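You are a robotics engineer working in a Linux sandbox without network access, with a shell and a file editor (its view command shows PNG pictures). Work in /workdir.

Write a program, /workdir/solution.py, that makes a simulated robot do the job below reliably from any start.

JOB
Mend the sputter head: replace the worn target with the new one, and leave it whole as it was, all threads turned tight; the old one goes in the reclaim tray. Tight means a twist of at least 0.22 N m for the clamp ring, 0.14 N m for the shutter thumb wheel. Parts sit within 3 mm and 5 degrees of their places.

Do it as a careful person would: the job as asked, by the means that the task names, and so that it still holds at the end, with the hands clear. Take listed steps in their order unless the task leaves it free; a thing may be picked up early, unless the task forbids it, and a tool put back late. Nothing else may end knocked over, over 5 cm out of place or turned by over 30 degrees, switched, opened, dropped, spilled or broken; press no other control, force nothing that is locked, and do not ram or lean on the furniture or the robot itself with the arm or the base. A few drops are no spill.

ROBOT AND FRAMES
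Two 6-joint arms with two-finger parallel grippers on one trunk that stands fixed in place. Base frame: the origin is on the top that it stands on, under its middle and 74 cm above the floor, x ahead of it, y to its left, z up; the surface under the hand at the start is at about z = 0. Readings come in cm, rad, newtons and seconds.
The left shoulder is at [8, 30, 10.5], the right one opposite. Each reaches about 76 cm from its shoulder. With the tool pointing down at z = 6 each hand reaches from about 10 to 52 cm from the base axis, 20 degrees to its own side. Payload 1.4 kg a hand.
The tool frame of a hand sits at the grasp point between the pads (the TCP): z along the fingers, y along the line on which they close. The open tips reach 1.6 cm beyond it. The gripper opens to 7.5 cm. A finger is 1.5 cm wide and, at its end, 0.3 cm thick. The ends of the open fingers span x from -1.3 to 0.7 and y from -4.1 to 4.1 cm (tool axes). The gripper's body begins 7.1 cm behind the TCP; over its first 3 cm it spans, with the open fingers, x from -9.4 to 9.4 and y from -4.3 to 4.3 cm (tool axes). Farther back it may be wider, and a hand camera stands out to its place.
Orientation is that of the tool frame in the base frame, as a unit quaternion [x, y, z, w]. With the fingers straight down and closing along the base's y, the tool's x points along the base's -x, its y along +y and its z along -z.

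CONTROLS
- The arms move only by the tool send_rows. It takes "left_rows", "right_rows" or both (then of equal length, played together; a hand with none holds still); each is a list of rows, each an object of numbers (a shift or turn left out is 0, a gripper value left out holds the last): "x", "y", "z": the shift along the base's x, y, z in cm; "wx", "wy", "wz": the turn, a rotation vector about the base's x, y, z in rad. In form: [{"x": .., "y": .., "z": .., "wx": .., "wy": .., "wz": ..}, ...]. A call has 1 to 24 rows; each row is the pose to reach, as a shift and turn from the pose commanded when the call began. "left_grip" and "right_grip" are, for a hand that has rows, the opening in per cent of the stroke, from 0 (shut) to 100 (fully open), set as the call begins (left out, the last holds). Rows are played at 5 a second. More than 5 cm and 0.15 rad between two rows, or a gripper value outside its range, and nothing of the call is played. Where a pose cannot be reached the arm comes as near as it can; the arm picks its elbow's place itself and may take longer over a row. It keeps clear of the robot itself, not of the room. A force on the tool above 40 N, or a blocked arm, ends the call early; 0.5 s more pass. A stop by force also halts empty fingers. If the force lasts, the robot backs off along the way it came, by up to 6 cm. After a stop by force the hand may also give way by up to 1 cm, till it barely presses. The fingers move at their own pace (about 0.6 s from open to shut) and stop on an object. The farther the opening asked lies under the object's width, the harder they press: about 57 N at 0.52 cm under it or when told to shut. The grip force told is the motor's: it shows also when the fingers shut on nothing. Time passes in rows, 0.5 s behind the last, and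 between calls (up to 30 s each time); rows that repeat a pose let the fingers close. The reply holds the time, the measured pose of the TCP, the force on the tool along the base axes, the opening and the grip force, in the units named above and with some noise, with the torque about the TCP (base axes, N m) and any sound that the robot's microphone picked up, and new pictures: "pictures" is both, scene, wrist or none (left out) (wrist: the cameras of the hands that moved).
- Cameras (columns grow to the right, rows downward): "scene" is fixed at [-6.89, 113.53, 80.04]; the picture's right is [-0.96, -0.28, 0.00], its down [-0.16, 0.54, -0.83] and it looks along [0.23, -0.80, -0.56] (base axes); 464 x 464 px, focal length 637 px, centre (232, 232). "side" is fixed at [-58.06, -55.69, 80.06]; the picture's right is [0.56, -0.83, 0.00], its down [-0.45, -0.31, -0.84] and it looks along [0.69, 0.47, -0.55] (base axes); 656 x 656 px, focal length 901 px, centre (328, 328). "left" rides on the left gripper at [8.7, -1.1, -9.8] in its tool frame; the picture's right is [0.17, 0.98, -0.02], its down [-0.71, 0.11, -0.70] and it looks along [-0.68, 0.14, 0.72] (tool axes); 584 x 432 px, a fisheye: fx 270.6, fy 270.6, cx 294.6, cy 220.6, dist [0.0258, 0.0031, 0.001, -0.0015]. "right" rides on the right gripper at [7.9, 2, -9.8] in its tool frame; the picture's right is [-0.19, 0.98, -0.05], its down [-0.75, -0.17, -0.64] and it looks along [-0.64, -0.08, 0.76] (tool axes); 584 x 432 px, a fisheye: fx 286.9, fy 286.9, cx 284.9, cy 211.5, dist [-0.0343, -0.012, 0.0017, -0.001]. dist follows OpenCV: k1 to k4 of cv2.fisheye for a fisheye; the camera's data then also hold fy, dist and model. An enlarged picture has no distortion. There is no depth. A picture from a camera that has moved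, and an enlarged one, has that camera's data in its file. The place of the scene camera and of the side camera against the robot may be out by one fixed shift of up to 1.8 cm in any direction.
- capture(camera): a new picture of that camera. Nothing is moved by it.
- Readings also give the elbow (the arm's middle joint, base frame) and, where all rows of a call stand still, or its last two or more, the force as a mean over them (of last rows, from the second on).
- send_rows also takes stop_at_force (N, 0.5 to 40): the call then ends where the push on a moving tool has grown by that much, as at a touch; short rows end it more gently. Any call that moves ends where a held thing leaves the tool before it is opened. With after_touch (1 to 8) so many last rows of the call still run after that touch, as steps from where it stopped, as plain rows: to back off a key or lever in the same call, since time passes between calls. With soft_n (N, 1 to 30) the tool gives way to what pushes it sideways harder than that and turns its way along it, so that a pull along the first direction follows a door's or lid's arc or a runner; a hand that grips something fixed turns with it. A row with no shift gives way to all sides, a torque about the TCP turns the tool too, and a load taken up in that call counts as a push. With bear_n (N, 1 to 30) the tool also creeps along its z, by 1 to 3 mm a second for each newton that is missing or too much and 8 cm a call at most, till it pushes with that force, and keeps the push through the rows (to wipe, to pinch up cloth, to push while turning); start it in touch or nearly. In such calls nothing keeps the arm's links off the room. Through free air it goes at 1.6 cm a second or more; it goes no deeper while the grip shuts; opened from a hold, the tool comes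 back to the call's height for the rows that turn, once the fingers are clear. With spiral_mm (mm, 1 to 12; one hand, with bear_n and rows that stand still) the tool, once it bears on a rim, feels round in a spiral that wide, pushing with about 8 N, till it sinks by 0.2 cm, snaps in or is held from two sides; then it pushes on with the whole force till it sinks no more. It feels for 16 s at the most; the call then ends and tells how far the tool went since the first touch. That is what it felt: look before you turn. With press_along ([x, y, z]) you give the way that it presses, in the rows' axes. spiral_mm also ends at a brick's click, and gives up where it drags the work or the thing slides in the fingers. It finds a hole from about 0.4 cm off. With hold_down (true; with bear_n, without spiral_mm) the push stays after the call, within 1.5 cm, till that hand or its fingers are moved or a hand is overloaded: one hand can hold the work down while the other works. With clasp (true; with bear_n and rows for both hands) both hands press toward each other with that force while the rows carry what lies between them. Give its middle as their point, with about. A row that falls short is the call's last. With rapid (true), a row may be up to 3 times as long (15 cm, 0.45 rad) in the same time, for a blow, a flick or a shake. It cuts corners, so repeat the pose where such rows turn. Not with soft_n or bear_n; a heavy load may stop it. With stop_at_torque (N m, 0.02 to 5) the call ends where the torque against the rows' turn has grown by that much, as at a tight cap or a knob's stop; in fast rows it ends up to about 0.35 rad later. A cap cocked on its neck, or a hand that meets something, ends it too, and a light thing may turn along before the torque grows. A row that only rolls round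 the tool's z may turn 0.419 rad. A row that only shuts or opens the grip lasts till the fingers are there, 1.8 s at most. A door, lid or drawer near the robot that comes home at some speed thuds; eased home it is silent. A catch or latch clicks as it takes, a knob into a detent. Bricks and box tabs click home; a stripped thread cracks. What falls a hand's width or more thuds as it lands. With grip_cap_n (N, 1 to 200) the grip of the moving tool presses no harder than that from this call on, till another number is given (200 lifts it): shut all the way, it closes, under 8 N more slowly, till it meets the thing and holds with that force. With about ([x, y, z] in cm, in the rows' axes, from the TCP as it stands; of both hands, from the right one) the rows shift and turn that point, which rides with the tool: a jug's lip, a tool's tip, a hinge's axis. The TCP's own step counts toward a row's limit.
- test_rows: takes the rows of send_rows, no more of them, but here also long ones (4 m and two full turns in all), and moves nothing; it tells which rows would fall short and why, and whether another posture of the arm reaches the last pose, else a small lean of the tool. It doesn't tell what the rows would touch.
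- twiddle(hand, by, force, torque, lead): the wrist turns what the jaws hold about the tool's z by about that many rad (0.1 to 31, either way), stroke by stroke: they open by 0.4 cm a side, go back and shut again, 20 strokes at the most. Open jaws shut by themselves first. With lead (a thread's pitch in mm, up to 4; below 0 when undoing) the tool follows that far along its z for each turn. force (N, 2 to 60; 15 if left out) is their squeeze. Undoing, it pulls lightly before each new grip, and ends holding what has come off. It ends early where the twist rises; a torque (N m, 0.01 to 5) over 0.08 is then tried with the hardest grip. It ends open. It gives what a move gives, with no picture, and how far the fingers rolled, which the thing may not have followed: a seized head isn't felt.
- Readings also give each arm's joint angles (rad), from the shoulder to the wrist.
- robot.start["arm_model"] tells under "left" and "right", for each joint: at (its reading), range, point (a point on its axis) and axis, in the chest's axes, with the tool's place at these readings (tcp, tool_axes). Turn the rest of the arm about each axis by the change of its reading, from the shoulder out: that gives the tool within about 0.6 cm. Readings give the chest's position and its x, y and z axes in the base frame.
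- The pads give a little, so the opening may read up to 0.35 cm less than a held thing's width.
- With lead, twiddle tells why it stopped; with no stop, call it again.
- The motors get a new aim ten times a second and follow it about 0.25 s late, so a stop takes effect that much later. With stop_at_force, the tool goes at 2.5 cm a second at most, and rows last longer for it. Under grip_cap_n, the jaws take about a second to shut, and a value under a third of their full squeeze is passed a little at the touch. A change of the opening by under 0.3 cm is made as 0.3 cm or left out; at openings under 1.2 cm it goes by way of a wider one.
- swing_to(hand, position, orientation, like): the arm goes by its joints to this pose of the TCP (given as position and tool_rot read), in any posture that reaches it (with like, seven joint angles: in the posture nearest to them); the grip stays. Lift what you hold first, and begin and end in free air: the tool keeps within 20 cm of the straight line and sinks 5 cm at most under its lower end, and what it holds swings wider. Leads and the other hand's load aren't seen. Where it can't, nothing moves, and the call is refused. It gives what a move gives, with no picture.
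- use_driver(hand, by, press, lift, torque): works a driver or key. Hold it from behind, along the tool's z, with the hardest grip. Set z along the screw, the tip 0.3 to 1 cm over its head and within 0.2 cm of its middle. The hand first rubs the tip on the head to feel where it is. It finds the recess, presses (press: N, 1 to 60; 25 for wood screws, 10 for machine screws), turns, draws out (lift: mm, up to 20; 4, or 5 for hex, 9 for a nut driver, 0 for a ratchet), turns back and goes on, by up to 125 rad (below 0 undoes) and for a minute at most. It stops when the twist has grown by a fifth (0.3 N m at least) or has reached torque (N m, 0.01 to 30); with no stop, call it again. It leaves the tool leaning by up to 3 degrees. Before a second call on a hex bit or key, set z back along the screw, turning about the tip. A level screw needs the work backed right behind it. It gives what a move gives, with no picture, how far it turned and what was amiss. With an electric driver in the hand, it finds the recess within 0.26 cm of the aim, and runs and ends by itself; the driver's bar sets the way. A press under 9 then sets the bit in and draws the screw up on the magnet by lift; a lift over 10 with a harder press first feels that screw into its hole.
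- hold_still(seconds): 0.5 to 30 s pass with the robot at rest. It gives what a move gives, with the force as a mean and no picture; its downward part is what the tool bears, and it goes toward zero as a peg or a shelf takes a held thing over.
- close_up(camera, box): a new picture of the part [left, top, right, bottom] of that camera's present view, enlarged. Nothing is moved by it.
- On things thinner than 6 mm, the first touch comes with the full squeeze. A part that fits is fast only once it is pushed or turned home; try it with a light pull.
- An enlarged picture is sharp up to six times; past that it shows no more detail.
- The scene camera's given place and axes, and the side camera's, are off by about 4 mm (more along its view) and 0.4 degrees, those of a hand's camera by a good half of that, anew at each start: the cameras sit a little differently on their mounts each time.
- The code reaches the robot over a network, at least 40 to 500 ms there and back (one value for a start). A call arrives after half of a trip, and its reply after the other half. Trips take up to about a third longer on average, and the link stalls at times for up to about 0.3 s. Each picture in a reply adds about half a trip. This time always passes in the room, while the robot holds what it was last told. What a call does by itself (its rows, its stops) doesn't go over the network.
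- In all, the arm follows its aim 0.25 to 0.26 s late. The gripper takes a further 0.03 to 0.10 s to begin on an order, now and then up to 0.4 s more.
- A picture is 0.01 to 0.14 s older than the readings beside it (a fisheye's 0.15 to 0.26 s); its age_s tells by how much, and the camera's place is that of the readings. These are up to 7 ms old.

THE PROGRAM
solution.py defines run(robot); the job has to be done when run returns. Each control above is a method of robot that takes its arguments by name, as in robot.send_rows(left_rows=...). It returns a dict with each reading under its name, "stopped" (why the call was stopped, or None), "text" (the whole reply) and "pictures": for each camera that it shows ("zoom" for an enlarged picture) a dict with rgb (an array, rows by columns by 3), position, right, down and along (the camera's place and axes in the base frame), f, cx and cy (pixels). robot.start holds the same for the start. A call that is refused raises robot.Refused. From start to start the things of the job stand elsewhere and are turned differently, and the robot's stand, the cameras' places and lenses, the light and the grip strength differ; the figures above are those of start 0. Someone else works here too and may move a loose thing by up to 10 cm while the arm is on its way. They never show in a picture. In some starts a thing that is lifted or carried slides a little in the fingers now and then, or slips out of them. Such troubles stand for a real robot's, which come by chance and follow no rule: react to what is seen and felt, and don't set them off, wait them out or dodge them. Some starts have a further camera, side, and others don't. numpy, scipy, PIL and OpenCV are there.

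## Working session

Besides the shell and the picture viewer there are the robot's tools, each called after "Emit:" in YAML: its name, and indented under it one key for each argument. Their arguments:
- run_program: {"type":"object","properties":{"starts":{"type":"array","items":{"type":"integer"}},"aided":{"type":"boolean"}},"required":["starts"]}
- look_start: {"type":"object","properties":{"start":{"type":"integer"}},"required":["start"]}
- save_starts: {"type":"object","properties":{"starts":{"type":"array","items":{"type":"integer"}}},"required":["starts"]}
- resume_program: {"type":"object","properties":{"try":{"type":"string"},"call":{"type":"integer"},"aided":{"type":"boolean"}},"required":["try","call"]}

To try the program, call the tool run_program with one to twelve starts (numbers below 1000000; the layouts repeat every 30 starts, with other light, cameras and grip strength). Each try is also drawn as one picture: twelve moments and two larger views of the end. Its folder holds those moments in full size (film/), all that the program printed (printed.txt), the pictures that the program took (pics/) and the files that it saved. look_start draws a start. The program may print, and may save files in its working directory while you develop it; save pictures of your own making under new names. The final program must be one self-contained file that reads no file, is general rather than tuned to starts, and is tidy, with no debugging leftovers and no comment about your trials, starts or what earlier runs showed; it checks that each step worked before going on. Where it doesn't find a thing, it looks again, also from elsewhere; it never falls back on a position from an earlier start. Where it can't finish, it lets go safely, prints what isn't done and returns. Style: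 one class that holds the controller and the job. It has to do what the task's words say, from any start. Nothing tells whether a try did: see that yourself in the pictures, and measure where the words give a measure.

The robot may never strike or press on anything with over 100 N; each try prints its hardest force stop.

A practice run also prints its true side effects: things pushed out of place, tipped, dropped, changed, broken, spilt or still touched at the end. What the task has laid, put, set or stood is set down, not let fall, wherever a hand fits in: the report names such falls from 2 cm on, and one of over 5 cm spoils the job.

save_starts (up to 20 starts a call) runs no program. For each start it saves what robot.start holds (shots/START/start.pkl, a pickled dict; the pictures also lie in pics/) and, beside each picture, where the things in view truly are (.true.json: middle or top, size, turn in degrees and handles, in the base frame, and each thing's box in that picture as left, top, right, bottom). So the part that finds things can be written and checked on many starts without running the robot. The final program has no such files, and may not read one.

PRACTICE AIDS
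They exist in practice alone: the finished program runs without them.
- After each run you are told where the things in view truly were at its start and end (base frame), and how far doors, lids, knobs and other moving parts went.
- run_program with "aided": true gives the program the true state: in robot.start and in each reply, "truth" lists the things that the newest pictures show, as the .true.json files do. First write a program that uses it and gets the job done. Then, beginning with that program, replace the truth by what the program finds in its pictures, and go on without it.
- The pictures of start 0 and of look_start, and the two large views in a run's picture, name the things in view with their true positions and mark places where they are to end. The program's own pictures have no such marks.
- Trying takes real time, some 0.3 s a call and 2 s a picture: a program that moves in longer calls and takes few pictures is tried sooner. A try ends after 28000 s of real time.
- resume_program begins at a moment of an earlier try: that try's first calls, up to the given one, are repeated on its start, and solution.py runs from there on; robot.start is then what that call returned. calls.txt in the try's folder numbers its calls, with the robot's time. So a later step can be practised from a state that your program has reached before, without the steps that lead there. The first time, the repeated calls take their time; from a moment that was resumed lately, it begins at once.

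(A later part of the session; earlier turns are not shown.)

```bash
cd /workdir && cat src/30_vision.py src/40_measure.py
```

```text
    # ---------------------------------------------------------------- pictures

    @staticmethod
    def view_of(picture):
        axes = np.array([picture["right"], picture["down"], picture["along"]], float).T
        return Record(
            pose=frame(picture["position"], Rotation.from_matrix(axes).as_matrix()),
            f=picture["f"], centre=np.array([picture["cx"], picture["cy"]]) - 0.5,
            dist=picture.get("dist") if picture.get("model") == "fisheye" else None,
            image=cv2.GaussianBlur(np.asarray(picture["rgb"], np.float32), (0, 0), 0.7),
            covers=[], fields={})

    @staticmethod
    def bent(view, angle):
        """The fisheye's stretch at this angle from its axis."""
        return np.polyval(np.r_[view.dist[::-1], 1], np.minimum(angle ** 2, 2.5))

    def project(self, view, points):
        local = (np.asarray(points, float) - view.pose[:3, 3]) @ view.pose[:3, :3]
        if view.dist is None:
            return view.centre + view.f * local[..., :2] / np.maximum(local[..., 2:], 1e-3)
        off = norm(local[..., :2], axis=-1, keepdims=True) + 1e-9
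        angle = np.arctan2(off, local[..., 2:])
        return view.centre + view.f * local[..., :2] / off * angle * self.bent(view, angle)

    def on_level(self, view, pixels, height):
        """Where the rays through these pixels meet a level plane."""
        flat = (np.asarray(pixels, float) - view.centre) / view.f
        off = norm(flat, axis=-1, keepdims=True) + 1e-9
        angle = np.arctan(off)
        if view.dist is not None:
            for _ in range(8):
                angle = off / self.bent(view, angle)
        rays = np.concatenate([flat / off * np.sin(angle), np.cos(angle)], -1) @ view.pose[:3, :3].T
        eye = view.pose[:3, 3]
        return eye + rays * (height - eye[2]) / np.minimum(rays[..., 2:], -1e-3)

    @staticmethod
    def inside(view, pixels, margin=3):
        rows, columns = view.image.shape[:2]
        return ((pixels > margin) & (pixels < np.array([columns, rows]) - 1 - margin)).all(-1)

    @staticmethod
    def sample(image, pixels):
        grid = np.asarray(pixels, np.float32).reshape(-1, pixels.shape[-2], 2)
        values = cv2.remap(image, grid, None, cv2.INTER_LINEAR, borderMode=cv2.BORDER_REPLICATE)
        return values.reshape(pixels.shape[:-1] + image.shape[2:])

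    def lens(self, camera):
        """The camera's plain view as it stands now, without a new picture."""
        view = self.view_of(self.robot.start["pictures"][camera])
        if camera in HANDS:
            view.pose = self.camera(camera)
        return view

    def picture(self, camera, points=None):
        """A new picture, enlarged to these points if there are any in view."""
        box = None if points is None else self.box_round(self.lens(camera), points)
        if box is None:
            view = self.view_of(self.robot.capture(camera=camera)["pictures"][camera])
        else:
            view = self.view_of(self.robot.close_up(camera=camera, box=box)["pictures"]["zoom"])
        if camera in HANDS:
            self.take_reading(camera, view.pose @ inv(self.arms[camera].mount))
            self.settle_view(camera, view)
        return view

    def box_round(self, view, points):
        """The smallest box whose straightened enlargement still shows the points."""
        rows, columns = view.image.shape[:2]
        pixels = self.project(view, points)
        if not self.inside(view, pixels).any():
            return None
        pixels = np.clip(pixels, 0, [columns - 1, rows - 1])
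        low, high = pixels.min(0), pixels.max(0)
        if view.dist is not None:
            inset = (high - low) * min(0.07, 0.06 * (max(high - low) / view.f) ** 2)
            low, high = low + inset, high - inset
        return None if min(high - low) < 12 else [int(round(v)) for v in np.r_[low, high]]

    def settle_view(self, hand, view):
        view.hand, view.read, view.pose = hand, self.arms[hand].read, self.camera(hand)
        view.covers = [(self.finger_shape(self.arms[hand].gap), self.tool(hand), 1.0)]

    # ---------------------------------------------------------------- fitting outlines

    @staticmethod
    def outline(shape, eye):
        """Points on a shape's edges as seen from eye, and the edges' directions there."""
        points, ways = [], []

        def ring(solid, radius, z):
            angles = np.linspace(0, 2 * np.pi, int(44 * np.sqrt(radius)), endpoint=False)
            cos, sin = np.cos(angles), np.sin(angles)
            points.append(np.c_[solid.x + radius * cos, solid.y + radius * sin, z + 0 * cos])
            ways.append(np.c_[-sin, cos, 0 * cos])

        def line(start, end):
            way = np.subtract(end, start)
            count = max(2, int(norm(way) / 0.2))
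            points.append(start + np.outer((np.arange(count) + 0.5) / count, way))
            ways.append(np.tile(way / norm(way), (count, 1)))

        for solid in shape:
            levels = [z for z, mark in ((solid.high, "t"), (solid.low, "b")) if mark in solid.edges]
            corners = []
            if solid.kind == "tube":
                for z in levels:
                    ring(solid, solid.radius, z)
                if "i" in solid.edges:
                    ring(solid, solid.bore, solid.high)
                dx, dy = eye[0] - solid.x, eye[1] - solid.y
                if np.hypot(dx, dy) > 1.05 * solid.radius:
                    half = np.arccos(solid.radius / np.hypot(dx, dy))
                    corners = [(solid.x + solid.radius * np.cos(a), solid.y + solid.radius * np.sin(a))
                               for a in np.arctan2(dy, dx) + np.array([-half, half])]
            else:
                xs = (solid.x - solid.length / 2, solid.x + solid.length / 2)
                ys = (-solid.width / 2, solid.width / 2)
                corners = [(x, y) for x in xs for y in ys]
                for y, z in [(y, z) for y in ys for z in levels]:
                    line((xs[0], y, z), (xs[1], y, z))
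                for x in xs if "e" in solid.edges else ():
                    line((x, ys[0], solid.high), (x, ys[1], solid.high))
            for x, y in corners if "s" in solid.edges else ():
                line((x, y, solid.low), (x, y, solid.high))
        return np.concatenate(points), np.concatenate(ways)

    @staticmethod
    def hidden(shape, points, eye, grow):
        """Which points lie behind the shape, grown by so much, as seen from eye."""
        ray = eye - points
        ray = np.where(np.abs(ray) < 1e-9, 1e-9, ray)
        behind = np.zeros(len(points), bool)
        for solid in shape:
            if solid.kind == "hull":
                slope = ray @ solid.planes[:, :3].T + 1e-12
                cut = (grow - points @ solid.planes[:, :3].T - solid.planes[:, 3]) / slope
                behind |= np.where(slope < 0, cut, 0).max(1) < np.where(slope > 0, cut, 1).min(1)
                continue
            half = (solid.length / 2, solid.width / 2) if solid.kind == "block" else (1e3, 1e3)
            low = np.array([solid.x - half[0], -half[1], solid.low]) - grow
            high = np.array([solid.x + half[0], half[1], solid.high]) + grow
            cuts = np.array([low - points, high - points]) / ray
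            enter, leave = np.maximum(cuts.min(0).max(1), 0), np.minimum(cuts.max(0).min(1), 1)
            crossing = enter < leave
            if solid.kind == "tube":
                off, run = points[:, :2] - (solid.x, solid.y), ray[:, :2]
                nearest = np.clip(-(off * run).sum(1) / (run * run).sum(1), enter, leave)
                near, first, last = [norm(off + run * t[:, None], axis=1)
                                     for t in (nearest, enter, leave)]
                crossing &= (near < solid.radius + grow) & (np.maximum(first, last) > solid.bore - grow)
            behind |= crossing
        return behind

    def in_sight(self, view, shape, pose, size, points):
        """Which of these points of a shape the view shows."""
        eye = view.pose[:3, 3]
        seen = ~self.hidden(shape, points, apply(inv(pose), eye) / size, -0.012)
        world = apply(pose, points * size)
        for cover, place, scale in view.covers:
            back = inv(place)
            seen &= ~self.hidden(cover, apply(back, world) / scale, apply(back, eye) / scale, 0.06)
        return seen & self.inside(view, self.project(view, world))

    def edges(self, view, shape, pose, size):
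        points, ways = self.outline(shape, apply(inv(pose), view.pose[:3, 3]) / size)
        seen = self.in_sight(view, shape, pose, size, points)
        return points[seen] * size, ways[seen]

    def across(self, view, pose, points, ways):
        """Edge points in the picture, the edges' normals, and how a nudge moves them along those."""
        world = apply(pose, points)
        pixels = self.project(view, world)
        along = self.project(view, apply(pose, points + 0.01 * ways)) - pixels
        normals = along[:, ::-1] * (1, -1) / (norm(along, axis=1, keepdims=True) + 1e-12)
        slope = np.stack([((self.project(view, world + 1e-3 * axis) - pixels) * normals).sum(1)
                          for axis in np.eye(3)], 1) * 1e3
        return pixels, normals, np.c_[slope, np.cross(world - pose[:3, 3], slope)]

    def nearest_edges(self, view, pixels, normals, reach):
        """How far along each normal the picture has an edge, and how much it counts (0 to 1)."""
        steps = np.arange(-int(2 * reach) - 2, int(2 * reach) + 3.0)
        lines = pixels[:, None] + normals[:, None] * steps[:, None]
        along = normals[:, None, ::-1] * (1, -1)
        profile = sum(self.sample(view.image, lines + along * off) for off in (-1.5, 0, 1.5)) / 3
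        change = norm(np.diff(profile, axis=1), axis=2)
        before, here, after = change[:, :-2], change[:, 1:-1], change[:, 2:]
        peak = 0.5 * (after - before) / np.maximum(2 * here - before - after, 1e-6)
        where = steps[1:-2] + 0.5 + np.clip(peak, -0.5, 0.5)
        strength = here ** 2 / (here ** 2 + 25) * (here / (here + 15) + 0.5) / 1.5
        weight = (here >= before) * (here > after) * strength * np.exp(-0.5 * (where / reach) ** 2)
        best = np.arange(len(pixels)), weight.argmax(1)
        return where[best], weight[best]

    def refine(self, view, shape, size, pose, guess, trust):
        """Draw a shape onto the edges near it. Gives its pose and how good that is."""
        for turn, reach in enumerate((4, 3, 2, 1.5, 1.2, 1.2, 1.2)):
            if turn % 3 == 0:
                points, ways = self.edges(view, shape, pose, size)
            if len(points) < 12:
                return Record(pose=pose, score=0.0, count=0, certainty=np.zeros((6, 6)))
            pixels, normals, slope = self.across(view, pose, points, ways)
            off, weight = self.nearest_edges(view, pixels, normals, reach)
            step, pull = np.zeros(6), trust @ between(pose, guess)
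            for _ in range(3):
                share = weight / (1 + ((off - slope @ step) / (0.6 * reach)) ** 2) / reach ** 2
                certainty = slope.T @ (slope * share[:, None])
                step = np.linalg.solve(certainty + trust, slope.T @ (share * off) + pull)
            pose = nudged(pose, step)
        # Of the head, the post and the body both have to match.
        post = (norm(points[:, :2] / size - (POST_X, 0), axis=1) < 1.45) & (points[:, 2] > 1.7)
        halves = [1.25 * weight[half].mean() for half in (post, ~post) if half.sum() >= 25]
        return Record(pose=pose, score=min([weight.mean()] + halves), count=len(points),
                      certainty=certainty)

    @staticmethod
    def edge_field(view, blur):
        """The picture's edge directions as doubled angles, smeared over so many pixels."""
        if blur not in view.fields:
            image = cv2.GaussianBlur(view.image, (0, 0), 0.8)
            dx, dy = cv2.Sobel(image, -1, 1, 0) / 8, cv2.Sobel(image, -1, 0, 1) / 8
            field = np.dstack([(dx * dx - dy * dy).sum(2), 2 * (dx * dy).sum(2)])
            field /= (dx * dx + dy * dy).sum(2, keepdims=True) + 30
            view.fields[blur] = cv2.GaussianBlur(field, (0, 0), blur)
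        return view.fields[blur]

    def fit(self, view, shape, guess, doubt, size=None):
        """Find a shape near a guess; doubt is the covariance of the nudge, or its six spreads."""
        size = size or self.size
        doubt = np.diag(np.square(doubt)) if np.ndim(doubt) == 1 else doubt
        trust, root = inv(doubt), np.linalg.cholesky(doubt)
        chance = np.random.default_rng(0)
        points, ways = self.edges(view, shape, guess, size)
        if len(points) < 12:
            return Record(pose=guess, score=0.0, count=0, certainty=np.zeros((6, 6)))
        some = chance.permutation(len(points))[:160]
        _, normals, slope = self.across(view, guess, points[some], ways[some])
        metric = root.T @ slope.T @ slope @ root / len(some)
        wanted = np.c_[normals[:, 0] ** 2 - normals[:, 1] ** 2, 2 * normals.prod(1)]
        spokes = points[some] @ guess[:3, :3].T

        def best_of(tries, blur, count):
            steps = tries @ root.T
            world = spokes @ rot(steps[:, 3:]).transpose(0, 2, 1) + guess[:3, 3] + steps[:, None, :3]
            found = self.sample(self.edge_field(view, blur), self.project(view, world))
            merit = (found * wanted).sum(2).mean(1) * np.exp(-0.01 * (tries ** 2).sum(1))
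            kept = []
            while len(kept) < count and merit.max() > -np.inf:
                kept.append(tries[merit.argmax()])
                apart = tries - kept[-1]
                merit[((apart @ metric) * apart).sum(1) < (1.5 * blur) ** 2] = -np.inf
            return np.array(kept)

        tries = np.r_[np.zeros((1, 6)), 1.2 * chance.normal(size=(1500, 6))]
        for blur in (16, 8, 4, 2):
            if blur == 2 or np.sqrt(np.trace(metric)) > 2 * blur:
                seeds = best_of(tries, blur, 20)
                scatter = np.linalg.cholesky(inv(4 * metric / blur ** 2 + 3 * np.eye(6)))
                young = np.repeat(seeds, 40, 0)
                tries = np.r_[seeds, young + chance.normal(size=young.shape) @ scatter.T]
        fits = [self.refine(view, shape, size, nudged(guess, root @ seed), guess, trust)
                for seed in np.r_[np.zeros((1, 6)), best_of(tries, 2, 6)]]
        steps = [between(guess, fit.pose) for fit in fits]
        merits = [fit.score * np.exp(-0.005 * step @ trust @ step) for fit, step in zip(fits, steps)]
        return fits[int(np.argmax(merits))]

    # ---------------------------------------------------------------- measuring

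    def hull_points(self, shape, pose, margin):
        """Points round a shape, to frame it in a picture."""
        angles = np.linspace(0, 2 * np.pi, 16, endpoint=False)
        rings = [np.c_[solid.x + (solid.radius + margin) * np.cos(angles),
                       solid.y + (solid.radius + margin) * np.sin(angles), z + 0 * angles]
                 for solid in shape if solid.kind == "tube" for z in (solid.low, solid.high)]
        return apply(pose, np.concatenate(rings) * self.size)

    def slopes(self, hand, misfit, state):
        """A misfit at this state, and how it changes with the head's and this arm's unknowns."""
        value = misfit(state)
        slope = np.zeros((len(value), len(state)))
        first = self.arms[hand].first
        for index in [*range(5), *range(first, first + 18)]:
            slope[:, index] = (misfit(state + 1e-5 * np.eye(len(state))[index]) - value) / 1e-5
        return value, slope

    def learn(self, hand, misfit, noise):
        """The filter's update: move the unknowns so that the misfit goes toward zero."""
        state = self.state
        for _ in range(3):
            value, slope = self.slopes(hand, misfit, state)
            gain = self.doubt @ slope.T @ inv(slope @ self.doubt @ slope.T + noise)
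            state = self.state - gain @ (value + slope @ (self.state - state))
        keep = np.eye(len(state)) - gain @ slope
        self.state, self.doubt = state, keep @ self.doubt @ keep.T + gain @ noise @ gain.T

    def look_at_head(self, hand):
        """Measure the hand against the head, which may have been shifted. Tells if it was seen."""
        arm, shape = self.arms[hand], self.head_shape()
        view = self.picture(hand, self.hull_points(BODY, self.head(), 0.8 if arm.looks else 3.5))
        view.covers += self.parts_about()
        seen, eye, size = self.head(), view.pose, self.size

        def misfit(state):
            relative = inv(self.camera(hand, state)) @ self.head(state)
            relative[:3, 3] *= size / state[4]
            return between(seen, eye @ relative)

        slope = self.slopes(hand, misfit, self.state)[1]
        shifted = np.diag(np.r_[1, 1, 0, 0.04, np.zeros(len(self.state) - 4)])
        least = np.diag(np.square([0.15] * 3 + [0.012] * 3))
        fit = self.fit(view, shape, seen, slope @ self.doubt @ slope.T + least)
        if fit.score < 0.48:
            wider = self.fit(view, shape, seen, slope @ (self.doubt + shifted) @ slope.T + least)
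            fit = wider if wider.score > fit.score + 0.02 else fit
        if fit.score < 0.33:
            return False
        floor = np.diag(np.square([0.01, 0.01, 0.02, 0.001, 0.001, 0.001]))
        noise = 2 * inv(fit.certainty + 0.01 * np.eye(6)) + floor
        step, seen = between(seen, fit.pose), fit.pose
        surprise = step @ inv(slope @ self.doubt @ slope.T + noise) @ step
        self.doubt += shifted * (0.2 if surprise > 25 else 0.0003)
        self.learn(hand, misfit, noise)
        arm.looks += 1
        return True

    def watch_head(self, hand):
        self.require(self.look_at_head(hand), "the head isn't where it was")

    def load(self, hand):
        """The pose of the part in the hand."""
        return self.tool(hand) @ self.arms[hand].hold

    def parts_about(self, but=None):
        """The parts on the table and in the hands, as things that may hide others."""
        held = {arm.held: self.load(hand) for hand, arm in self.arms.items() if arm.held}
        return [(PARTS[name].shape, pose, self.size)
                for name, pose in {**self.lying, **held}.items() if name != but]

    def picture_of(self, hand, name, points=None):
        """A picture to look for a part in, with all that may hide it."""
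        view = self.picture(hand, points)
        view.covers += self.parts_about(name) + [(self.head_shape(name), self.head(), self.size)]
        return view

    def look_at_part(self, hand, name, guess, doubt, margin=1.0):
        """Measure a part near a guess. Gives its pose, or None if it isn't there."""
        shape = PARTS[name].shape
        view = self.picture_of(hand, name, self.hull_points(shape, guess, margin))
        fit = self.fit(view, shape, guess, doubt)
        return fit.pose if fit.score > 0.36 else None

    def look_at_load(self, hand):
        """Measure how the part sits in the fingers."""
        arm = self.arms[hand]
        axes = np.kron(np.eye(2), self.tool(hand)[:3, :3])
        for spread in (1, 3):
            doubt = np.diag(np.square(spread * np.array([0.2, 0.06, 0.2, 0.015, 0.07, 0.04])))
            pose = self.look_at_part(hand, arm.held, self.load(hand), axes @ doubt @ axes.T,
                                     0.4 + 0.5 * spread)
            if pose is not None:
                arm.hold = inv(self.tool(hand)) @ pose
                break
```

```bash
cd /workdir && cat src/45_plan.py src/50_motion.py
```

```text
    # ---------------------------------------------------------------- planning

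    def hand_points(self, hand, gap):
        """Points on the fingers, the gripper's body and the camera, in the tool frame."""
        cuts, points = np.array(FINGER), []
        for z in np.linspace(TIP, cuts[-1, 0], 11):
            rear, front, inner, outer = [np.interp(-z, -cuts[:, 0], side) for side in cuts.T[1:]]
            points += [(x, side * (gap / 2 + face), z) for side in (-1, 1)
                       for x in np.linspace(rear, front, int((front - rear) / 0.7) + 2)
                       for face in (inner, (inner + outer) / 2, outer)]
        points += [(x, y, -7.1) for x in np.linspace(-9.6, 1.8, 15)
                   for y in np.linspace(-1, 1, 15) * max(4.3, gap / 2 + 2.3)]
        lens = np.maximum(self.arms[hand].mount[:3, 3], (8.3, -np.inf, -np.inf))
        points += [(x, lens[1] + y, lens[2] - 0.4) for x in np.arange(0, lens[0], 0.7)
                   for y in (-0.5, 0.5)]
        points += [lens + (x, y, z) for x in (-1, 0, 1, 2.7) for y in (-1.4, 0, 1.4)
                   for z in (-2, 0.9)]
        return np.array(points)

    @staticmethod
    def base_of(hand):
        """Upright cylinders (x, y, radius, top) that the arm keeps its own hand out of."""
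        x, y, _ = SHOULDER[hand]
        return np.array([(x, y, 6.25, 11.6), (x, y, 4.6, 17.2), (x, y - 6.7, 4.3, 5.8),
                         (x, y + 6.7, 4.3, 5.8)])

    def obstacles(self, hand, but=None):
        """Upright cylinders round what is known, but those on one axis."""
        found = [(0, 0, 6.5, 10), (-1, 0, 4, 60)]
        for other, (x, y, _) in SHOULDER.items():
            found += list(self.base_of(other) - (0, 0, 1.3, 1.5))
            if other != hand:
                found += [(x, y, 7, 45), (*self.rest_pose(other)[:2, 3], 12, 45)]
        things = [(PARTS[name].shape, pose) for name, pose in self.lying.items()]
        for shape, pose in things + [(self.head_shape(), self.head())]:
            for solid in shape:
                if solid.kind == "tube":
                    x, y, top = apply(pose, np.array([solid.x, solid.y, solid.high]) * self.size)
                    found.append((x, y, max(0.55, solid.radius * self.size), top))
        found = np.array(found, float)
        return found if but is None else found[norm(found[:, :2] - but[:2], axis=1) > 0.9]

    @staticmethod
    def clearance(points, obstacles):
        aside = np.hypot(points[:, :1] - obstacles[:, 0], points[:, 1:2] - obstacles[:, 1])
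        return np.maximum(aside - obstacles[:, 2], points[:, 2:] - obstacles[:, 3]).min()

    def inroad(self, points):
        """How far these points reach into the space that is kept clear for wide things."""
        low = points[:, 2] - self.state[2] < self.on_map(self.skyline, points)
        return (self.on_map(self.bulk, points) * low).max()

    def base_room(self, hand, pose, points):
        """How far the hand stays from its own base by the arm's readings."""
        return self.clearance(apply(self.reading_for(hand, pose), points), self.base_of(hand))

    def judge(self, hand, place, gap, rise):
        """A function that rates a tool pose for work at a place, with room to rise from it.

        Below zero the pose won't do; one is the best."""
        points, obstacles = self.hand_points(hand, gap), self.obstacles(hand, but=place)
        floor = min(self.state[2], place[2]) - 0.25

        def merit(pose):
            reach = min(self.reserve(hand, raised(pose, height)) for height in (0, rise))
            if reach < -0.02:
                return reach - 1
            world = apply(pose, points)
            room = min(self.clearance(world, obstacles), 5 * (world[:, 2].min() - floor),
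                       self.base_room(hand, pose, points) - 0.6)
            return min(reach / 0.2, room / 0.8, 1 / (1 + 0.3 * self.inroad(world)))

        return merit

    def best_of(self, hand, poses, merit):
        """The pose that is safest and least twisted, and its merit."""
        merits = np.array([merit(pose) for pose in poses])
        strain = np.array([0.06 * abs(self.inverse(hand, pose)[5]) + 0.5 * abs(pose[2, 0] + 0.2)
                           for pose in poses])
        best = np.argmax(merits - strain + (merits > 0))
        return poses[best], merits[best]

    def opening(self, name):
        """How wide the fingers open round a part."""
        return min(OPEN, PARTS[name].width * self.size + 1.1)

    def grip_pose(self, name, pose, yaw, lean):
        return pose @ self.hand_pose((0, 0, PARTS[name].tips * self.size), yaw, lean)

    def plan_grip(self, hand, name, source, goal):
        """A grip on the part at source with which it can also be brought to goal, and its merit."""
        rise = max(PARTS[name].clear * self.size + 0.5, 2.5)
        yaws = np.linspace(0, 2 * np.pi, 36, endpoint=False)
        here = self.judge(hand, source[:3, 3], self.opening(name), rise)
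        there = self.judge(hand, goal[:3, 3], self.opening(name), rise)
        plans = []
        for lean in LEANS:
            poses = [self.grip_pose(name, source, yaw, lean) for yaw in yaws]
            if name == "shutter":
                carry = goal @ inv(source)
                plans.append(self.best_of(hand, poses, lambda p: min(here(p), there(carry @ p))))
            else:
                pose, merit = self.best_of(hand, poses, here)
                ends = [there(self.grip_pose(name, goal, yaw, lean)) for yaw in yaws]
                plans.append((pose, min(merit, max(ends))))
            if plans[-1][1] > 0.6:
                break
        return max(plans, key=lambda plan: plan[1])

    def plan_turn(self, hand, place, rise):
        """The place for the held part, turned about its axis as suits the hand if it is round."""
        arm = self.arms[hand]
        turns = [0] if arm.held == "shutter" else np.linspace(0, 2 * np.pi, 72, endpoint=False)
        poses = [place @ frame(turn=(0, 0, turn)) @ inv(arm.hold) for turn in turns]
        pose, merit = self.best_of(hand, poses,
                                   self.judge(hand, place[:3, 3], self.opening(arm.held), rise))
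        self.require(merit > -0.1, f"the {arm.held} can't be brought to its place in this grip")
        return pose @ arm.hold

    def plan_strokes(self, hand, name):
        """The longest turn that the hand can make round a threaded part: lean and end yaws."""
        place = self.seat(name)[:3, 3]
        merit = self.judge(hand, place, self.opening(name), 1.4)
        yaws = np.arctan2(*(SHOULDER[hand] - place)[1::-1]) + np.arange(-1.8, 1.81, 0.06)
        plans = [Record(lean=0.0, low=0.0, high=0.0)]
        for lean in LEANS[:4]:
            good = [merit(self.grip_pose(name, frame(place), yaw, lean)) > 0.12 for yaw in yaws]
            ends = np.flatnonzero(np.diff(np.r_[0, good, 0])).reshape(-1, 2)
            plans += [Record(lean=lean, low=yaws[first], high=yaws[last - 1]) for first, last in ends]
        return max(plans, key=lambda plan: plan.high - plan.low - abs(plan.lean - 0.2))

    def on_map(self, chart, points):
        return self.sample(chart, (points - MAP[0, 0])[:, 1::-1] / MAP_CELL)

    def plan_parking(self, hand):
        """A place for the held part on a free, handy patch of the table."""
        arm = self.arms[hand]
        outline = self.hull_points(PARTS[arm.held].shape, np.eye(4), 0)
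        spots = np.mgrid[8:46:2.0, -56:57:2.0, :1].reshape(3, -1).T + (0, 0, self.state[2])
        out = norm(spots[:, :2] - SHOULDER[hand][:2], axis=1)
        room = self.on_map(self.free, spots)
        cost = (np.maximum(abs(out - 25), 4) + 0.4 * norm(spots - self.state[:3], axis=1)
                - np.minimum(room, 7))
        obstacles = self.obstacles(hand) + (0, 0, 0, 100)
        for margin in (3.5, 2.0):
            for spot in spots[np.argsort(cost)][room[np.argsort(cost)] > margin + 1]:
                ahead = np.arctan2(*(SHOULDER[hand] - spot)[1::-1]) - heading(inv(arm.hold))
                for roll in (0, 0.6, -0.6, 1.2, -1.2):
                    place = frame(spot, (0, 0, ahead + roll))
                    foot = apply(place, outline)
                    if min(*self.on_map(self.free, foot), self.clearance(foot, obstacles)) > margin:
                        pose = place @ inv(arm.hold)
                        if self.judge(hand, spot, self.opening(arm.held), 4)(raised(pose, 0.3)) > 0.9:
                            return place
        raise RuntimeError(f"there is no free place for the {arm.held}")

    # ---------------------------------------------------------------- moving

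    def read_pose(self, hand):
        turn = Rotation.from_quat(self.reply[hand + "_tool_rot"]).as_matrix()
        return frame(self.reply[hand + "_position"], turn)

    def take_reading(self, hand, read):
        """Follow a new reading: the base joint's slack trails it, and the local drift fades."""
        arm = self.arms[hand]
        change = self.inverse(hand, read) - self.inverse(hand, arm.read)
        arm.read = read
        arm.slack = np.clip(arm.slack - change[0], -0.0022, 0.0022)
        kept = np.exp(-0.02 - np.sqrt(norm(change)))
        drift = np.arange(arm.first + 12, arm.first + 18)
        self.state[drift] *= kept
        self.doubt[drift] *= kept
        self.doubt[:, drift] *= kept
        self.doubt[drift, drift] += (1 - kept ** 2) * self.drift ** 2

    @staticmethod
    def line(start, end, pace, turn=0.12):
        """Poses from start to end in steps of at most pace cm and turn rad."""
        step = between(start, end)
        count = int(max(1, np.ceil(norm(step[:3]) / pace), np.ceil(norm(step[3:]) / turn)))
        return [nudged(start, step * (i + 1) / count) for i in range(count)]

    def play(self, hand, poses, gap=None, **options):
        """Lead the tool through these true poses, a row each. Tells whether all were played."""
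        arm = self.arms[hand]
        aims = [arm.aim]
        for pose in poses:
            joints = np.clip(self.joints_for(hand, self.eased(hand, pose)), JOINT_LOW, JOINT_HIGH)
            aims += self.line(aims[-1], self.forward(hand, joints), 4.5,
                              0.42 if options.get("rapid") else 0.145)
        aims = aims[1:]
        if gap is not None:
            options[hand + "_grip"] = float(np.clip(100 * gap / OPEN, 0, 100))
        while aims:
            steps = [between(arm.aim, aim) for aim in aims[:24]]
            count = next((i for i, step in enumerate(steps) if norm(step[3:]) > 2.9), len(steps))
            options[hand + "_rows"] = [dict(zip(("x", "y", "z", "wx", "wy", "wz"), map(float, step)))
                                       for step in steps[:count]]
            self.reply = self.robot.send_rows(**options)
            self.take_reading(hand, self.read_pose(hand))
            arm.gap = self.reply[hand + "_finger_gap"]
            stop = self.reply["stopped"]
            if "out of reach" in self.reply["text"]:
                stop = f"the {hand} arm fell short"
                arm.shortfalls += 1
            arm.aim, aims = (arm.read, []) if stop else (aims[count - 1], aims[count:])
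            self.require(not stop or "torque" in stop, stop)
            self.require(not arm.held or arm.gap > EMPTY, f"the {arm.held} slipped out")
        return not stop

    def renew_aim(self, hand):
        """In free air: make the arm's commanded pose known again after it has fallen short."""
        arm = self.arms[hand]
        if arm.shortfalls:
            arm.shortfalls = 0
            self.reply = self.robot.swing_to(
                hand=hand, position=arm.aim[:3, 3].tolist(), like=self.reply[hand + "_joint angles"],
                orientation=Rotation.from_matrix(arm.aim[:3, :3]).as_quat().tolist())

    def aimed(self, hand):
        """The true pose that the hand was last sent to."""
        return self.tool(hand, read=self.arms[hand].aim)

    def move(self, hand, pose, pace=1.0, **options):
        """Go straight to a pose, at pace cm a row."""
        self.play(hand, self.line(self.aimed(hand), self.eased(hand, pose), pace), **options)

    def settle(self, hand, pose, within=0.05, tries=5):
        """Bring the tool to a pose near by, making up for what its soft joints fall short."""
        for _ in range(tries):
            error = between(self.tool(hand), pose)
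            if norm(error * (1, 1, 0.5, 2, 2, 2)) < within:
                break
            self.play(hand, self.line(self.aimed(hand), nudged(self.aimed(hand), error), 0.5))

    def set_fingers(self, hand, gap, force=200):
        """Open the fingers to gap, or shut them (gap 0) with this force, and wait for them."""
        self.play(hand, [self.aimed(hand)] * (5 if gap == 0 else 3), gap, grip_cap_n=force)

    def sweep(self, hand, start, end):
        """Poses along the line between two, kept off the arm's own base and within its roll."""
        base = SHOULDER[hand]
        ends = []
        for pose in (start, end):
            out = pose[:3, 3] - base
            turn = rot((0, 0, -np.arctan2(out[1], out[0]))) @ pose[:3, :3] @ DOWN
            ends.append(np.r_[out, Rotation.from_matrix(turn).as_euler("YXZ"), min(18, norm(out[:2]))])
        change = ends[1] - ends[0]
        poses = []
        for point in np.linspace(*ends, int(max(norm(change[:3]) / 2.5, norm(change[3:6]) / 0.13)) + 2):
            point[:2] *= max(1, point[6] / norm(point[:2]))
            turn = Rotation.from_euler("YXZ", point[3:6]).as_matrix() @ DOWN
            poses.append(frame(base + point[:3], rot((0, 0, np.arctan2(point[1], point[0]))) @ turn))
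        return poses

    def travel(self, hand, goal, gap=None):
        """Go up, across above whatever is in the way, and down to a pose."""
        arm, start = self.arms[hand], self.aimed(hand)
        if gap and gap < arm.gap - 0.5:
            self.set_fingers(hand, gap)
        points = self.hand_points(hand, max(arm.gap, gap or 0))
        if arm.held:
            points = np.r_[points, self.hull_points(PARTS[arm.held].shape, arm.hold, 0),
                           self.hull_points(PARTS[arm.held].shape, arm.hold, -1)]
        obstacles = np.r_[self.obstacles(hand), [(0, 0, 1e3, self.state[2] + CLUTTER_HEIGHT)]]
        ceiling = self.state[2] + POST_TOP * self.size + 1.2
        rooms = [(self.base_room(hand, end, points), end) for end in (start, goal)]
        inroad = max(self.inroad(apply(end, points)) for end in (start, goal)) + 1

        def off_base(pose):
            least = min(2.2, *[room - 0.1 + 0.7 * norm((pose - end)[:3, 3]) for room, end in rooms])
            for shift in np.arange(0, 8, 0.5):
                shifted = self.eased(hand, self.outward(hand, pose, shift))
                if self.base_room(hand, shifted, points) > least:
                    break
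            return shifted

        def passable(pose):
            world = apply(pose, points)
            return world[:, 2].min() > ceiling or (self.clearance(world, obstacles) > 1.2
                                                   and self.inroad(world) < inroad)

        for level in np.arange(min(start[2, 3], goal[2, 3]), 30):
            ends = [raised(end, max(level - end[2, 3], 0)) for end in (start, goal)]
            across = self.sweep(hand, *ends)
            if all(passable(off_base(pose)) for pose in across):
                break
        way = self.line(start, ends[0], 1.5) + across + self.line(ends[1], goal, 1.5)
        self.play(hand, [off_base(pose) for pose in way], gap)

    def high_pose(self, hand, bearing, distance, roll=0.0, height=18.5):
        """A pose above all things, at a bearing and distance from the shoulder."""
        tips = SHOULDER[hand][:2] + distance * np.array([np.cos(bearing), np.sin(bearing)])
        return self.hand_pose((*tips, height), bearing + np.pi + roll, 0.2)

    def rest_pose(self, hand):
        """Where a hand waits, out of the other one's way."""
        return self.high_pose(hand, 0.35 * np.sign(SHOULDER[hand][1]), 19)
```

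```bash
cd /workdir && cat src/60_steps.py src/80_job.py
```

```text
    # ---------------------------------------------------------------- handling parts

    def switch_to(self, hand):
        """Send the other hand to rest."""
        if self.hand not in (None, hand):
            self.travel(self.hand, self.rest_pose(self.hand))
        self.hand = hand
        return hand

    def use(self, hand):
        """Switch to a hand, and let it learn its errors if it hasn't yet."""
        arm = self.arms[self.switch_to(hand)]
        if arm.looks < 3:
            for roll, back in LOOKOUTS:
                self.look_from(hand, self.state, roll, back)
                self.look_at_head(hand)
                self.views.append(self.picture(hand))
            self.chart()
        self.require(arm.looks >= 2, f"the {hand} camera can't make out the head")
        return hand

    def choose_hand(self, place, merit):
        """Use the hand with the best merit; the nearer one and the one at work come first."""
        return self.use(max(HANDS, key=lambda hand: min(merit(hand), 0.7) + 0.1 * (hand == self.hand)
                            - 0.01 * max(25, norm(place[:2, 3] - SHOULDER[hand][:2]))))

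    def place_of(self, name):
        return self.seat(name) if name in self.mounted else self.lying[name]

    def height_of(self, name):
        return max(solid.high for solid in PARTS[name].shape) * self.size

    def way_out(self, name, pose):
        """How far a part at this pose has to rise to come clear of its seat."""
        off = (pose - self.seat(name))[:3, 3]
        return max(0, PARTS[name].clear * self.size - off[2]) if norm(off[:2]) < 1 else 0

    def hover_height(self, name, pose):
        """How far above its grip the fingertips are clear of a part, and of the stud."""
        top = max(self.height_of(name), self.way_out(name, pose))
        return top - PARTS[name].tips * self.size + 1.2

    def inspect(self, hand, name):
        """Look at a part from near by. Tells whether it lies about as was thought."""
        before = self.place_of(name)
        if name in self.mounted:
            self.watch_head(hand)
        else:
            pose = self.look_at_part(hand, name, levelled(before), [0.6, 0.6, 0.35, 0.09, 0.09, 0.08], 2)
            self.require(pose is not None, f"the {name} isn't where it was")
            self.lying[name] = pose
        change = inv(before) @ self.place_of(name)
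        return norm(change[:3, 3]) < 1.5 and tilt(change) < 0.12

    def feel_top(self, hand, name, hold):
        """Touch a part's top with the fingertips, to learn how far they are from the camera."""
        part = PARTS[name]
        touch = self.place_of(name) @ raised(inv(hold), self.height_of(name) - part.tips * self.size)
        self.play(hand, [self.aimed(hand)] * 2, 0.62 * part.width * self.size)
        self.settle(hand, raised(touch, 0.8), 0.15)
        self.move(hand, raised(self.aimed(hand), -1.6), 0.3)
        top = apply(inv(self.camera(hand)) @ touch, (0, 0, TIP))

        def misfit(state):
            tip = apply(self.tool(hand, state), (0.2, 0, TIP))
            return (tip - apply(self.camera(hand, state), top))[2:]

        if abs(misfit(self.state)[0]) < 0.75:
            self.learn(hand, misfit, np.eye(1) * 0.04 ** 2)
        self.arms[hand].felt = True
        self.move(hand, raised(touch, 1.2))
        self.set_fingers(hand, self.opening(name))

    def hover(self, hand, name, hold):
        """Bring the open fingers over a part. Tells whether it lies about as was thought."""
        place = self.place_of(name)
        self.travel(hand, place @ raised(inv(hold), self.hover_height(name, place) + 0.3),
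                    self.opening(name))
        return self.inspect(hand, name)

    def close_in(self, hand, name, hold):
        """Lower the hovering fingers round a part."""
        if not self.arms[hand].felt:
            self.feel_top(hand, name, hold)
            self.inspect(hand, name)
        place = self.place_of(name)
        self.settle(hand, place @ raised(inv(hold), self.hover_height(name, place) - 0.7), 0.2)
        self.settle(hand, place @ inv(hold), 0.08, 3)

    def grips(self, hand, name):
        """Whether the shut fingers are as far apart as this part is wide."""
        return -0.5 < self.arms[hand].gap - PARTS[name].width * self.size < 0.2

    def grasp(self, hand, name, force):
        self.set_fingers(hand, 0, force)
        self.require(self.grips(hand, name), f"the fingers missed the {name}")

    def lift(self, hand, name, pose):
        """Raise the part, which the fingers have at this pose, clear of where it was."""
        arm = self.arms[hand]
        arm.held, arm.hold = name, inv(self.tool(hand)) @ pose
        self.lying.pop(name, None)
        self.mounted = [other for other in self.mounted if other != name]
        self.move(hand, raised(self.tool(hand), self.way_out(name, pose) + 1.6), 0.4)
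        self.look_at_load(hand)
        self.require(not self.way_out(name, self.load(hand)), f"the {name} is stuck")

    def pick(self, name, goal):
        """Take a part off the head or the table with a hand that can bring it to goal."""
        source = self.place_of(name)
        hand = self.choose_hand(source, lambda hand: self.plan_grip(hand, name, source, goal)[1])
        for _ in range(3):
            grip, merit = self.plan_grip(hand, name, self.place_of(name), goal)
            self.require(merit > -0.1, f"the {name} is out of reach")
            hold = inv(grip) @ self.place_of(name)
            if self.hover(hand, name, hold):
                break
        else:
            raise RuntimeError(f"the {name} can't be made out")
        self.close_in(hand, name, hold)
        pushed_on = name == "shield" and name in self.mounted
        self.grasp(hand, name, 200 if pushed_on else CARRY_GRIP)
        hold = inv(self.tool(hand)) @ self.place_of(name)
        if pushed_on:
            self.strain(hand, 1, "pop")
        self.lift(hand, name, self.tool(hand) @ hold)
        return hand

    def strain(self, hand, way, sound):
        """Pull (way 1) or push (-1) harder and harder. Tells whether a push fit gave this sound."""
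        start = self.tool(hand)
        for lead in np.arange(0.4, 5, 0.4):
            self.play(hand, [raised(start, way * lead)], grip_cap_n=200)
            if sound in self.reply["text"]:
                return True
            if -way * self.reply[hand + "_wrist_force"][2] > 30 or (self.tool(hand) - start)[2, 3] > 1:
                break
        return False

    def let_go(self, hand):
        """Open the fingers where they are and draw them up."""
        arm = self.arms[hand]
        name, pose, arm.held = arm.held, self.load(hand), None
        self.lying[name] = frame(pose[:3, 3], (0, 0, heading(pose)))
        self.withdraw(hand, name)

    def withdraw(self, hand, name):
        self.play(hand, [self.tool(hand)] * 3, self.opening(name))
        self.move(hand, raised(self.tool(hand), self.hover_height(name, self.place_of(name))), 0.7)

    def set_down(self, hand, place):
        """Stand the held part at a place."""
        arm = self.arms[hand]
        self.travel(hand, raised(place @ inv(arm.hold), 1.5))
        self.look_at_load(hand)
        self.settle(hand, raised(place @ inv(arm.hold), -0.35), tries=1)
        self.let_go(hand)

    def insert(self, hand):
        """Lower the held part onto its seat, or onto the start of its thread."""
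        arm = self.arms[hand]
        name = arm.held
        clear = PARTS[name].clear * self.size
        home = 0.18 + THREAD_DEPTH * (name in THREADS)
        turn = inv(self.seat(name)) @ self.plan_turn(hand, self.seat(name), clear + 0.5)

        def above(level):
            return raised(self.seat(name) @ turn @ inv(arm.hold), level)

        def height():
            return (self.load(hand) - self.seat(name))[2, 3]

        self.travel(hand, above(clear + 1.5))
        for _ in range(3):
            self.look_at_load(hand)
            self.settle(hand, above(clear + 0.7), 0.15)
            self.watch_head(hand)
            self.settle(hand, above(clear + 0.4), tries=1)
            self.settle(hand, above(clear + 0.2), 0.04)
            self.move(hand, raised(self.aimed(hand), -min(0.9, clear + 0.55)), 0.25)
            for _ in range(5):
                before = height()
                if home < before < clear - 0.3:
                    self.settle(hand, above(max(before - 2.0, -0.3)), tries=1)
                if height() < home:
                    return
                if height() > before - 0.5:
                    self.wiggle(hand, above(height() - 0.5))
                    if height() < home + 0.17:
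                        return
                    if height() > before - 0.15:
                        break
            self.move(hand, above(clear + 1.5), 0.5)
        raise RuntimeError(f"the {name} doesn't go onto its seat")

    def wiggle(self, hand, pose):
        """Circle round a pose, wider and wider, so that a part on a rim finds its way in."""
        angles = np.arange(1, 23) * 0.8
        steps = [0.025 * a * np.array([np.cos(a), np.sin(a), 0, 0, 0, 0.2 * np.sin(0.6 * a)])
                 for a in angles]
        self.play(hand, [nudged(pose, step) for step in steps] + [pose])

    def note(self, name, pose):
        """Keep where a part was seen: on its seat, or anywhere else."""
        off = inv(self.seat(name)) @ pose
        self.lying.pop(name, None)
        self.mounted = [other for other in self.mounted if other != name]
        if (norm(off[:2, 3]) < 0.25 and abs(off[2, 3]) < 0.25 + THREAD_DEPTH * (name in THREADS)
                and tilt(off) < 0.07 and (name != "shutter" or abs(heading(off)) < 0.08)):
            self.mounted.append(name)
        else:
            self.lying[name] = levelled(pose)

    def check_seat(self, hand, name):
        """Look whether a part sits in its place. Gives how high above it it is."""
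        self.look_at_head(hand)
        pose = self.look_at_part(hand, name, self.seat(name), [0.1, 0.1, 0.3, 0.05, 0.05, 0.05])
        self.require(pose is not None, f"the {name} isn't on the head")
        self.note(name, pose)
        self.require(name in self.mounted, f"the {name} sits askew")
        return (pose - self.seat(name))[2, 3]

    # ---------------------------------------------------------------- threads

    def reach_for_thread(self, name, end, rise):
        """Put the better hand's fingers round a threaded part, at the low or high end of a stroke."""
        def merit(hand):
            plan = self.plan_strokes(hand, name)
            return (plan.high - plan.low) / 4

        hand = self.choose_hand(self.seat(name), merit)
        self.require(merit(hand) > 0.1, f"there is no room to turn the {name}")
        plan = self.plan_strokes(hand, name)
        hold = inv(self.round_part(name, plan.lean, getattr(plan, end), rise)) @ self.seat(name)
        self.require(self.hover(hand, name, hold), "the head has moved")
        self.close_in(hand, name, hold)
        return hand, plan

    def round_part(self, name, lean, yaw, rise):
        """The tool pose that grips a threaded part which is so high above its seat."""
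        return self.grip_pose(name, raised(frame(self.seat(name)[:3, 3]), rise), yaw, lean)

    def stroke(self, name, lean, start, end, rise, pace):
        yaws = np.linspace(start, end, int(np.ceil(abs(end - start) / pace)) + 1)
        return [self.round_part(name, lean, yaw, rise) for yaw in yaws]

    def swing_back(self, hand, name, poses):
        """Open the fingers and go round the part for a new grip."""
        self.play(hand, [self.tool(hand)] * 3 + poses[1:], self.opening(name), rapid=True)
        self.watch_head(hand)

    def unscrew(self, name):
        """Turn a threaded part until it comes free, and lift it off."""
        hand, plan = self.reach_for_thread(name, "low", 0)
        span = plan.high - plan.low
        for turns in np.arange(0, 2 * THREADS[name].turns + 2, span / (2 * np.pi)):
            rise = min(PITCH * turns, THREAD_DEPTH)
            self.settle(hand, self.round_part(name, plan.lean, plan.low, rise), 0.15, 1)
            self.grasp(hand, name, CARRY_GRIP if turns else 200)
            level = self.tool(hand)[2, 3]
            loose = plan.low + (0 if turns else 0.35)
            if not turns:
                yaw = self.state[3]
                self.play(hand, self.stroke(name, plan.lean, plan.low, loose, rise, 0.06))
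                self.watch_head(hand)
                self.require(self.state[3] - yaw < 0.15, f"the head turns with the {name}")
            self.play(hand, self.stroke(name, plan.lean, loose, plan.high, rise + 0.15, 0.3), rapid=True)
            if turns + span / (2 * np.pi) > THREADS[name].turns:
                self.move(hand, raised(self.aimed(hand), 1.55), 0.6)
                risen = self.tool(hand)[2, 3] - level
                if risen > 0.75 and self.reply[hand + "_wrist_force"][2] > -11:
                    self.lift(hand, name, raised(self.seat(name), rise + risen))
                    return hand
            self.swing_back(hand, name, self.stroke(name, plan.lean, plan.high, plan.low, rise, 0.3))
        raise RuntimeError(f"the {name} doesn't come off")

    def tighten(self, name):
        """Run a threaded part down, trying before each stroke whether it bears and turns tight."""
        hand, plan = self.reach_for_thread(name, "high", 0.25)
        thread, turns = THREADS[name], 0.0

        def yaw():
            return plan.high - 2 + wrapped(heading(self.tool(hand)) - plan.high + 2)

        for _ in range(4 + int(4 * np.pi * thread.turns / (plan.high - plan.low))):
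            rise = max(0.25 - PITCH * turns, 0)
            self.settle(hand, self.round_part(name, plan.lean, plan.high, rise), 0.15, 1)
            self.grasp(hand, name, 200)
            if self.twist(hand, name):
                self.withdraw(hand, name)
                self.require(self.check_seat(hand, name) < 0.25, f"the {name} jams on its thread")
                return
            self.play(hand, self.stroke(name, plan.lean, yaw(), plan.low, rise - 0.3, 0.2),
                      grip_cap_n=thread.grip, stop_at_torque=0.22, rapid=True)
            turns += (plan.high - yaw()) / (2 * np.pi)
            self.swing_back(hand, name, self.stroke(name, plan.lean, yaw(), plan.high, rise, 0.3))
        raise RuntimeError(f"the {name} doesn't come tight")

    def twist(self, hand, name):
        """Turn the gripped part on in small steps while it resists. Tells whether it is tight."""
        start, torques = self.aimed(hand), [0, 0]
        for angle in np.arange(0.05, 0.66, 0.04):
            self.play(hand, [swung(start, self.seat(name)[:3, 3], (0, 0, -angle))])
            torques.append(self.reply[hand + "_ft_torque"][2])
            if max(np.mean(torques[-3:]), torques[-1] - 0.2) > THREADS[name].tight:
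                return True
            if angle > 0.15 and max(torques[-2:]) < 0.17:
                break
        return False

    # ---------------------------------------------------------------- the job

    def take_off(self, name):
        """Take a part off the head and stand it on the table."""
        place = self.place_of(name)
        if norm(place[:2, 3] - self.state[:2]) < 10 * self.size:
            screwed = name in THREADS and name in self.mounted
            hand = self.unscrew(name) if screwed else self.pick(name, place)
            self.set_down(hand, self.plan_parking(hand))

    def in_tray(self, name):
        off = (self.place_of(name) - self.tray)[:3, 3]
        return norm(off[:2]) < 4.5 and off[2] < 1.2

    def watch_tray(self, hand):
        self.require(self.find_tray(hand, self.tray[:3, 3]), "the reclaim tray isn't where it was")

    def discard(self, name):
        """Lay a part in the reclaim tray."""
        if not self.in_tray(name):
            hand = self.pick(name, self.tray)
            self.watch_tray(hand)
            self.set_down(hand, self.plan_turn(hand, self.tray, 3))
            self.inspect(hand, name)
        self.watch_tray(self.hand)
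        self.require(self.in_tray(name), f"the {name} isn't in the tray")

    def put_on(self, name):
        """Put a part in its place on the head."""
        if name not in self.mounted:
            hand = self.pick(name, self.seat(name))
            self.insert(hand)
            if name == "shield":
                self.strain(hand, -1, "snap")
                self.move(hand, self.tool(hand))
            self.let_go(hand)
            self.check_seat(hand, name)
        if name in THREADS:
            self.tighten(name)

    def free_hand(self, name):
        """After a setback: put down what is still held, and get clear."""
        hand, arm = self.hand, self.arms[self.hand]
        arm.gap = self.robot.hold_still(seconds=1.5)[hand + "_finger_gap"]
        if arm.shortfalls > 1:
            stretch = norm(arm.read[:2, 3] - SHOULDER[hand][:2])
            self.move(hand, raised(self.outward(hand, self.tool(hand), 2 * np.sign(30 - stretch)), 2))
        if not arm.held:
            self.withdraw(hand, name)
        elif arm.gap < EMPTY or self.way_out(arm.held, self.load(hand)):
            self.let_go(hand)
        else:
            self.set_down(hand, self.plan_parking(hand))

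    def recover(self, name):
        """After a setback: see where the head and the part are now."""
        self.free_hand(name)
        self.look_from(self.hand, self.state, *LOOKOUTS[0])
        self.renew_aim(self.hand)
        self.require(self.look_at_head(self.hand) or self.search(self.find_head, [self.head()[:3, 3]]),
                     "the head can't be found")
        place = self.place_of(name)[:3, 3]
        self.require(self.find_part(self.hand, place, name) or self.search(self.find_part, [place], name),
                     f"the {name} can't be found")

    def persist(self, step, name):
        """Do a step, beginning it anew after each setback."""
        for attempt in range(ATTEMPTS):
            try:
                if attempt:
                    self.recover(name)
                return step(name)
            except self.troubles as trouble:
                print(f"Setback: {trouble}.")
        raise RuntimeError(f"no luck with the {name}")

    def steps(self):
        covers = ["thumb wheel", "friction collar", "shutter", "shield", "clamp ring"]
        return ([(self.take_off, name) for name in covers] + [(self.discard, "worn target")]
                + [(self.put_on, name) for name in ["new target"] + covers[::-1]])

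    def repair(self):
        """Do the whole job; else leave all safe and tell what is left to do."""
        steps = self.steps()
        try:
            self.survey()
            while steps:
                self.persist(*steps[0])
                steps.pop(0)
            print("The new target is in, the head is whole and tight, the old target is in the tray.")
        except self.troubles as trouble:
            left = [f"{step.__name__.replace('_', ' ')} the {name}" for step, name in steps]
            print(f"Stopped: {trouble}. Not done: {', '.join(left)}.")
        try:
            if self.hand and steps:
                self.free_hand(steps[0][1])
            self.switch_to(None)
        except self.troubles as trouble:
            print(f"The {self.hand} hand can't get clear: {trouble}.")


def run(robot):
    SputterHeadJob(robot).repair()
```

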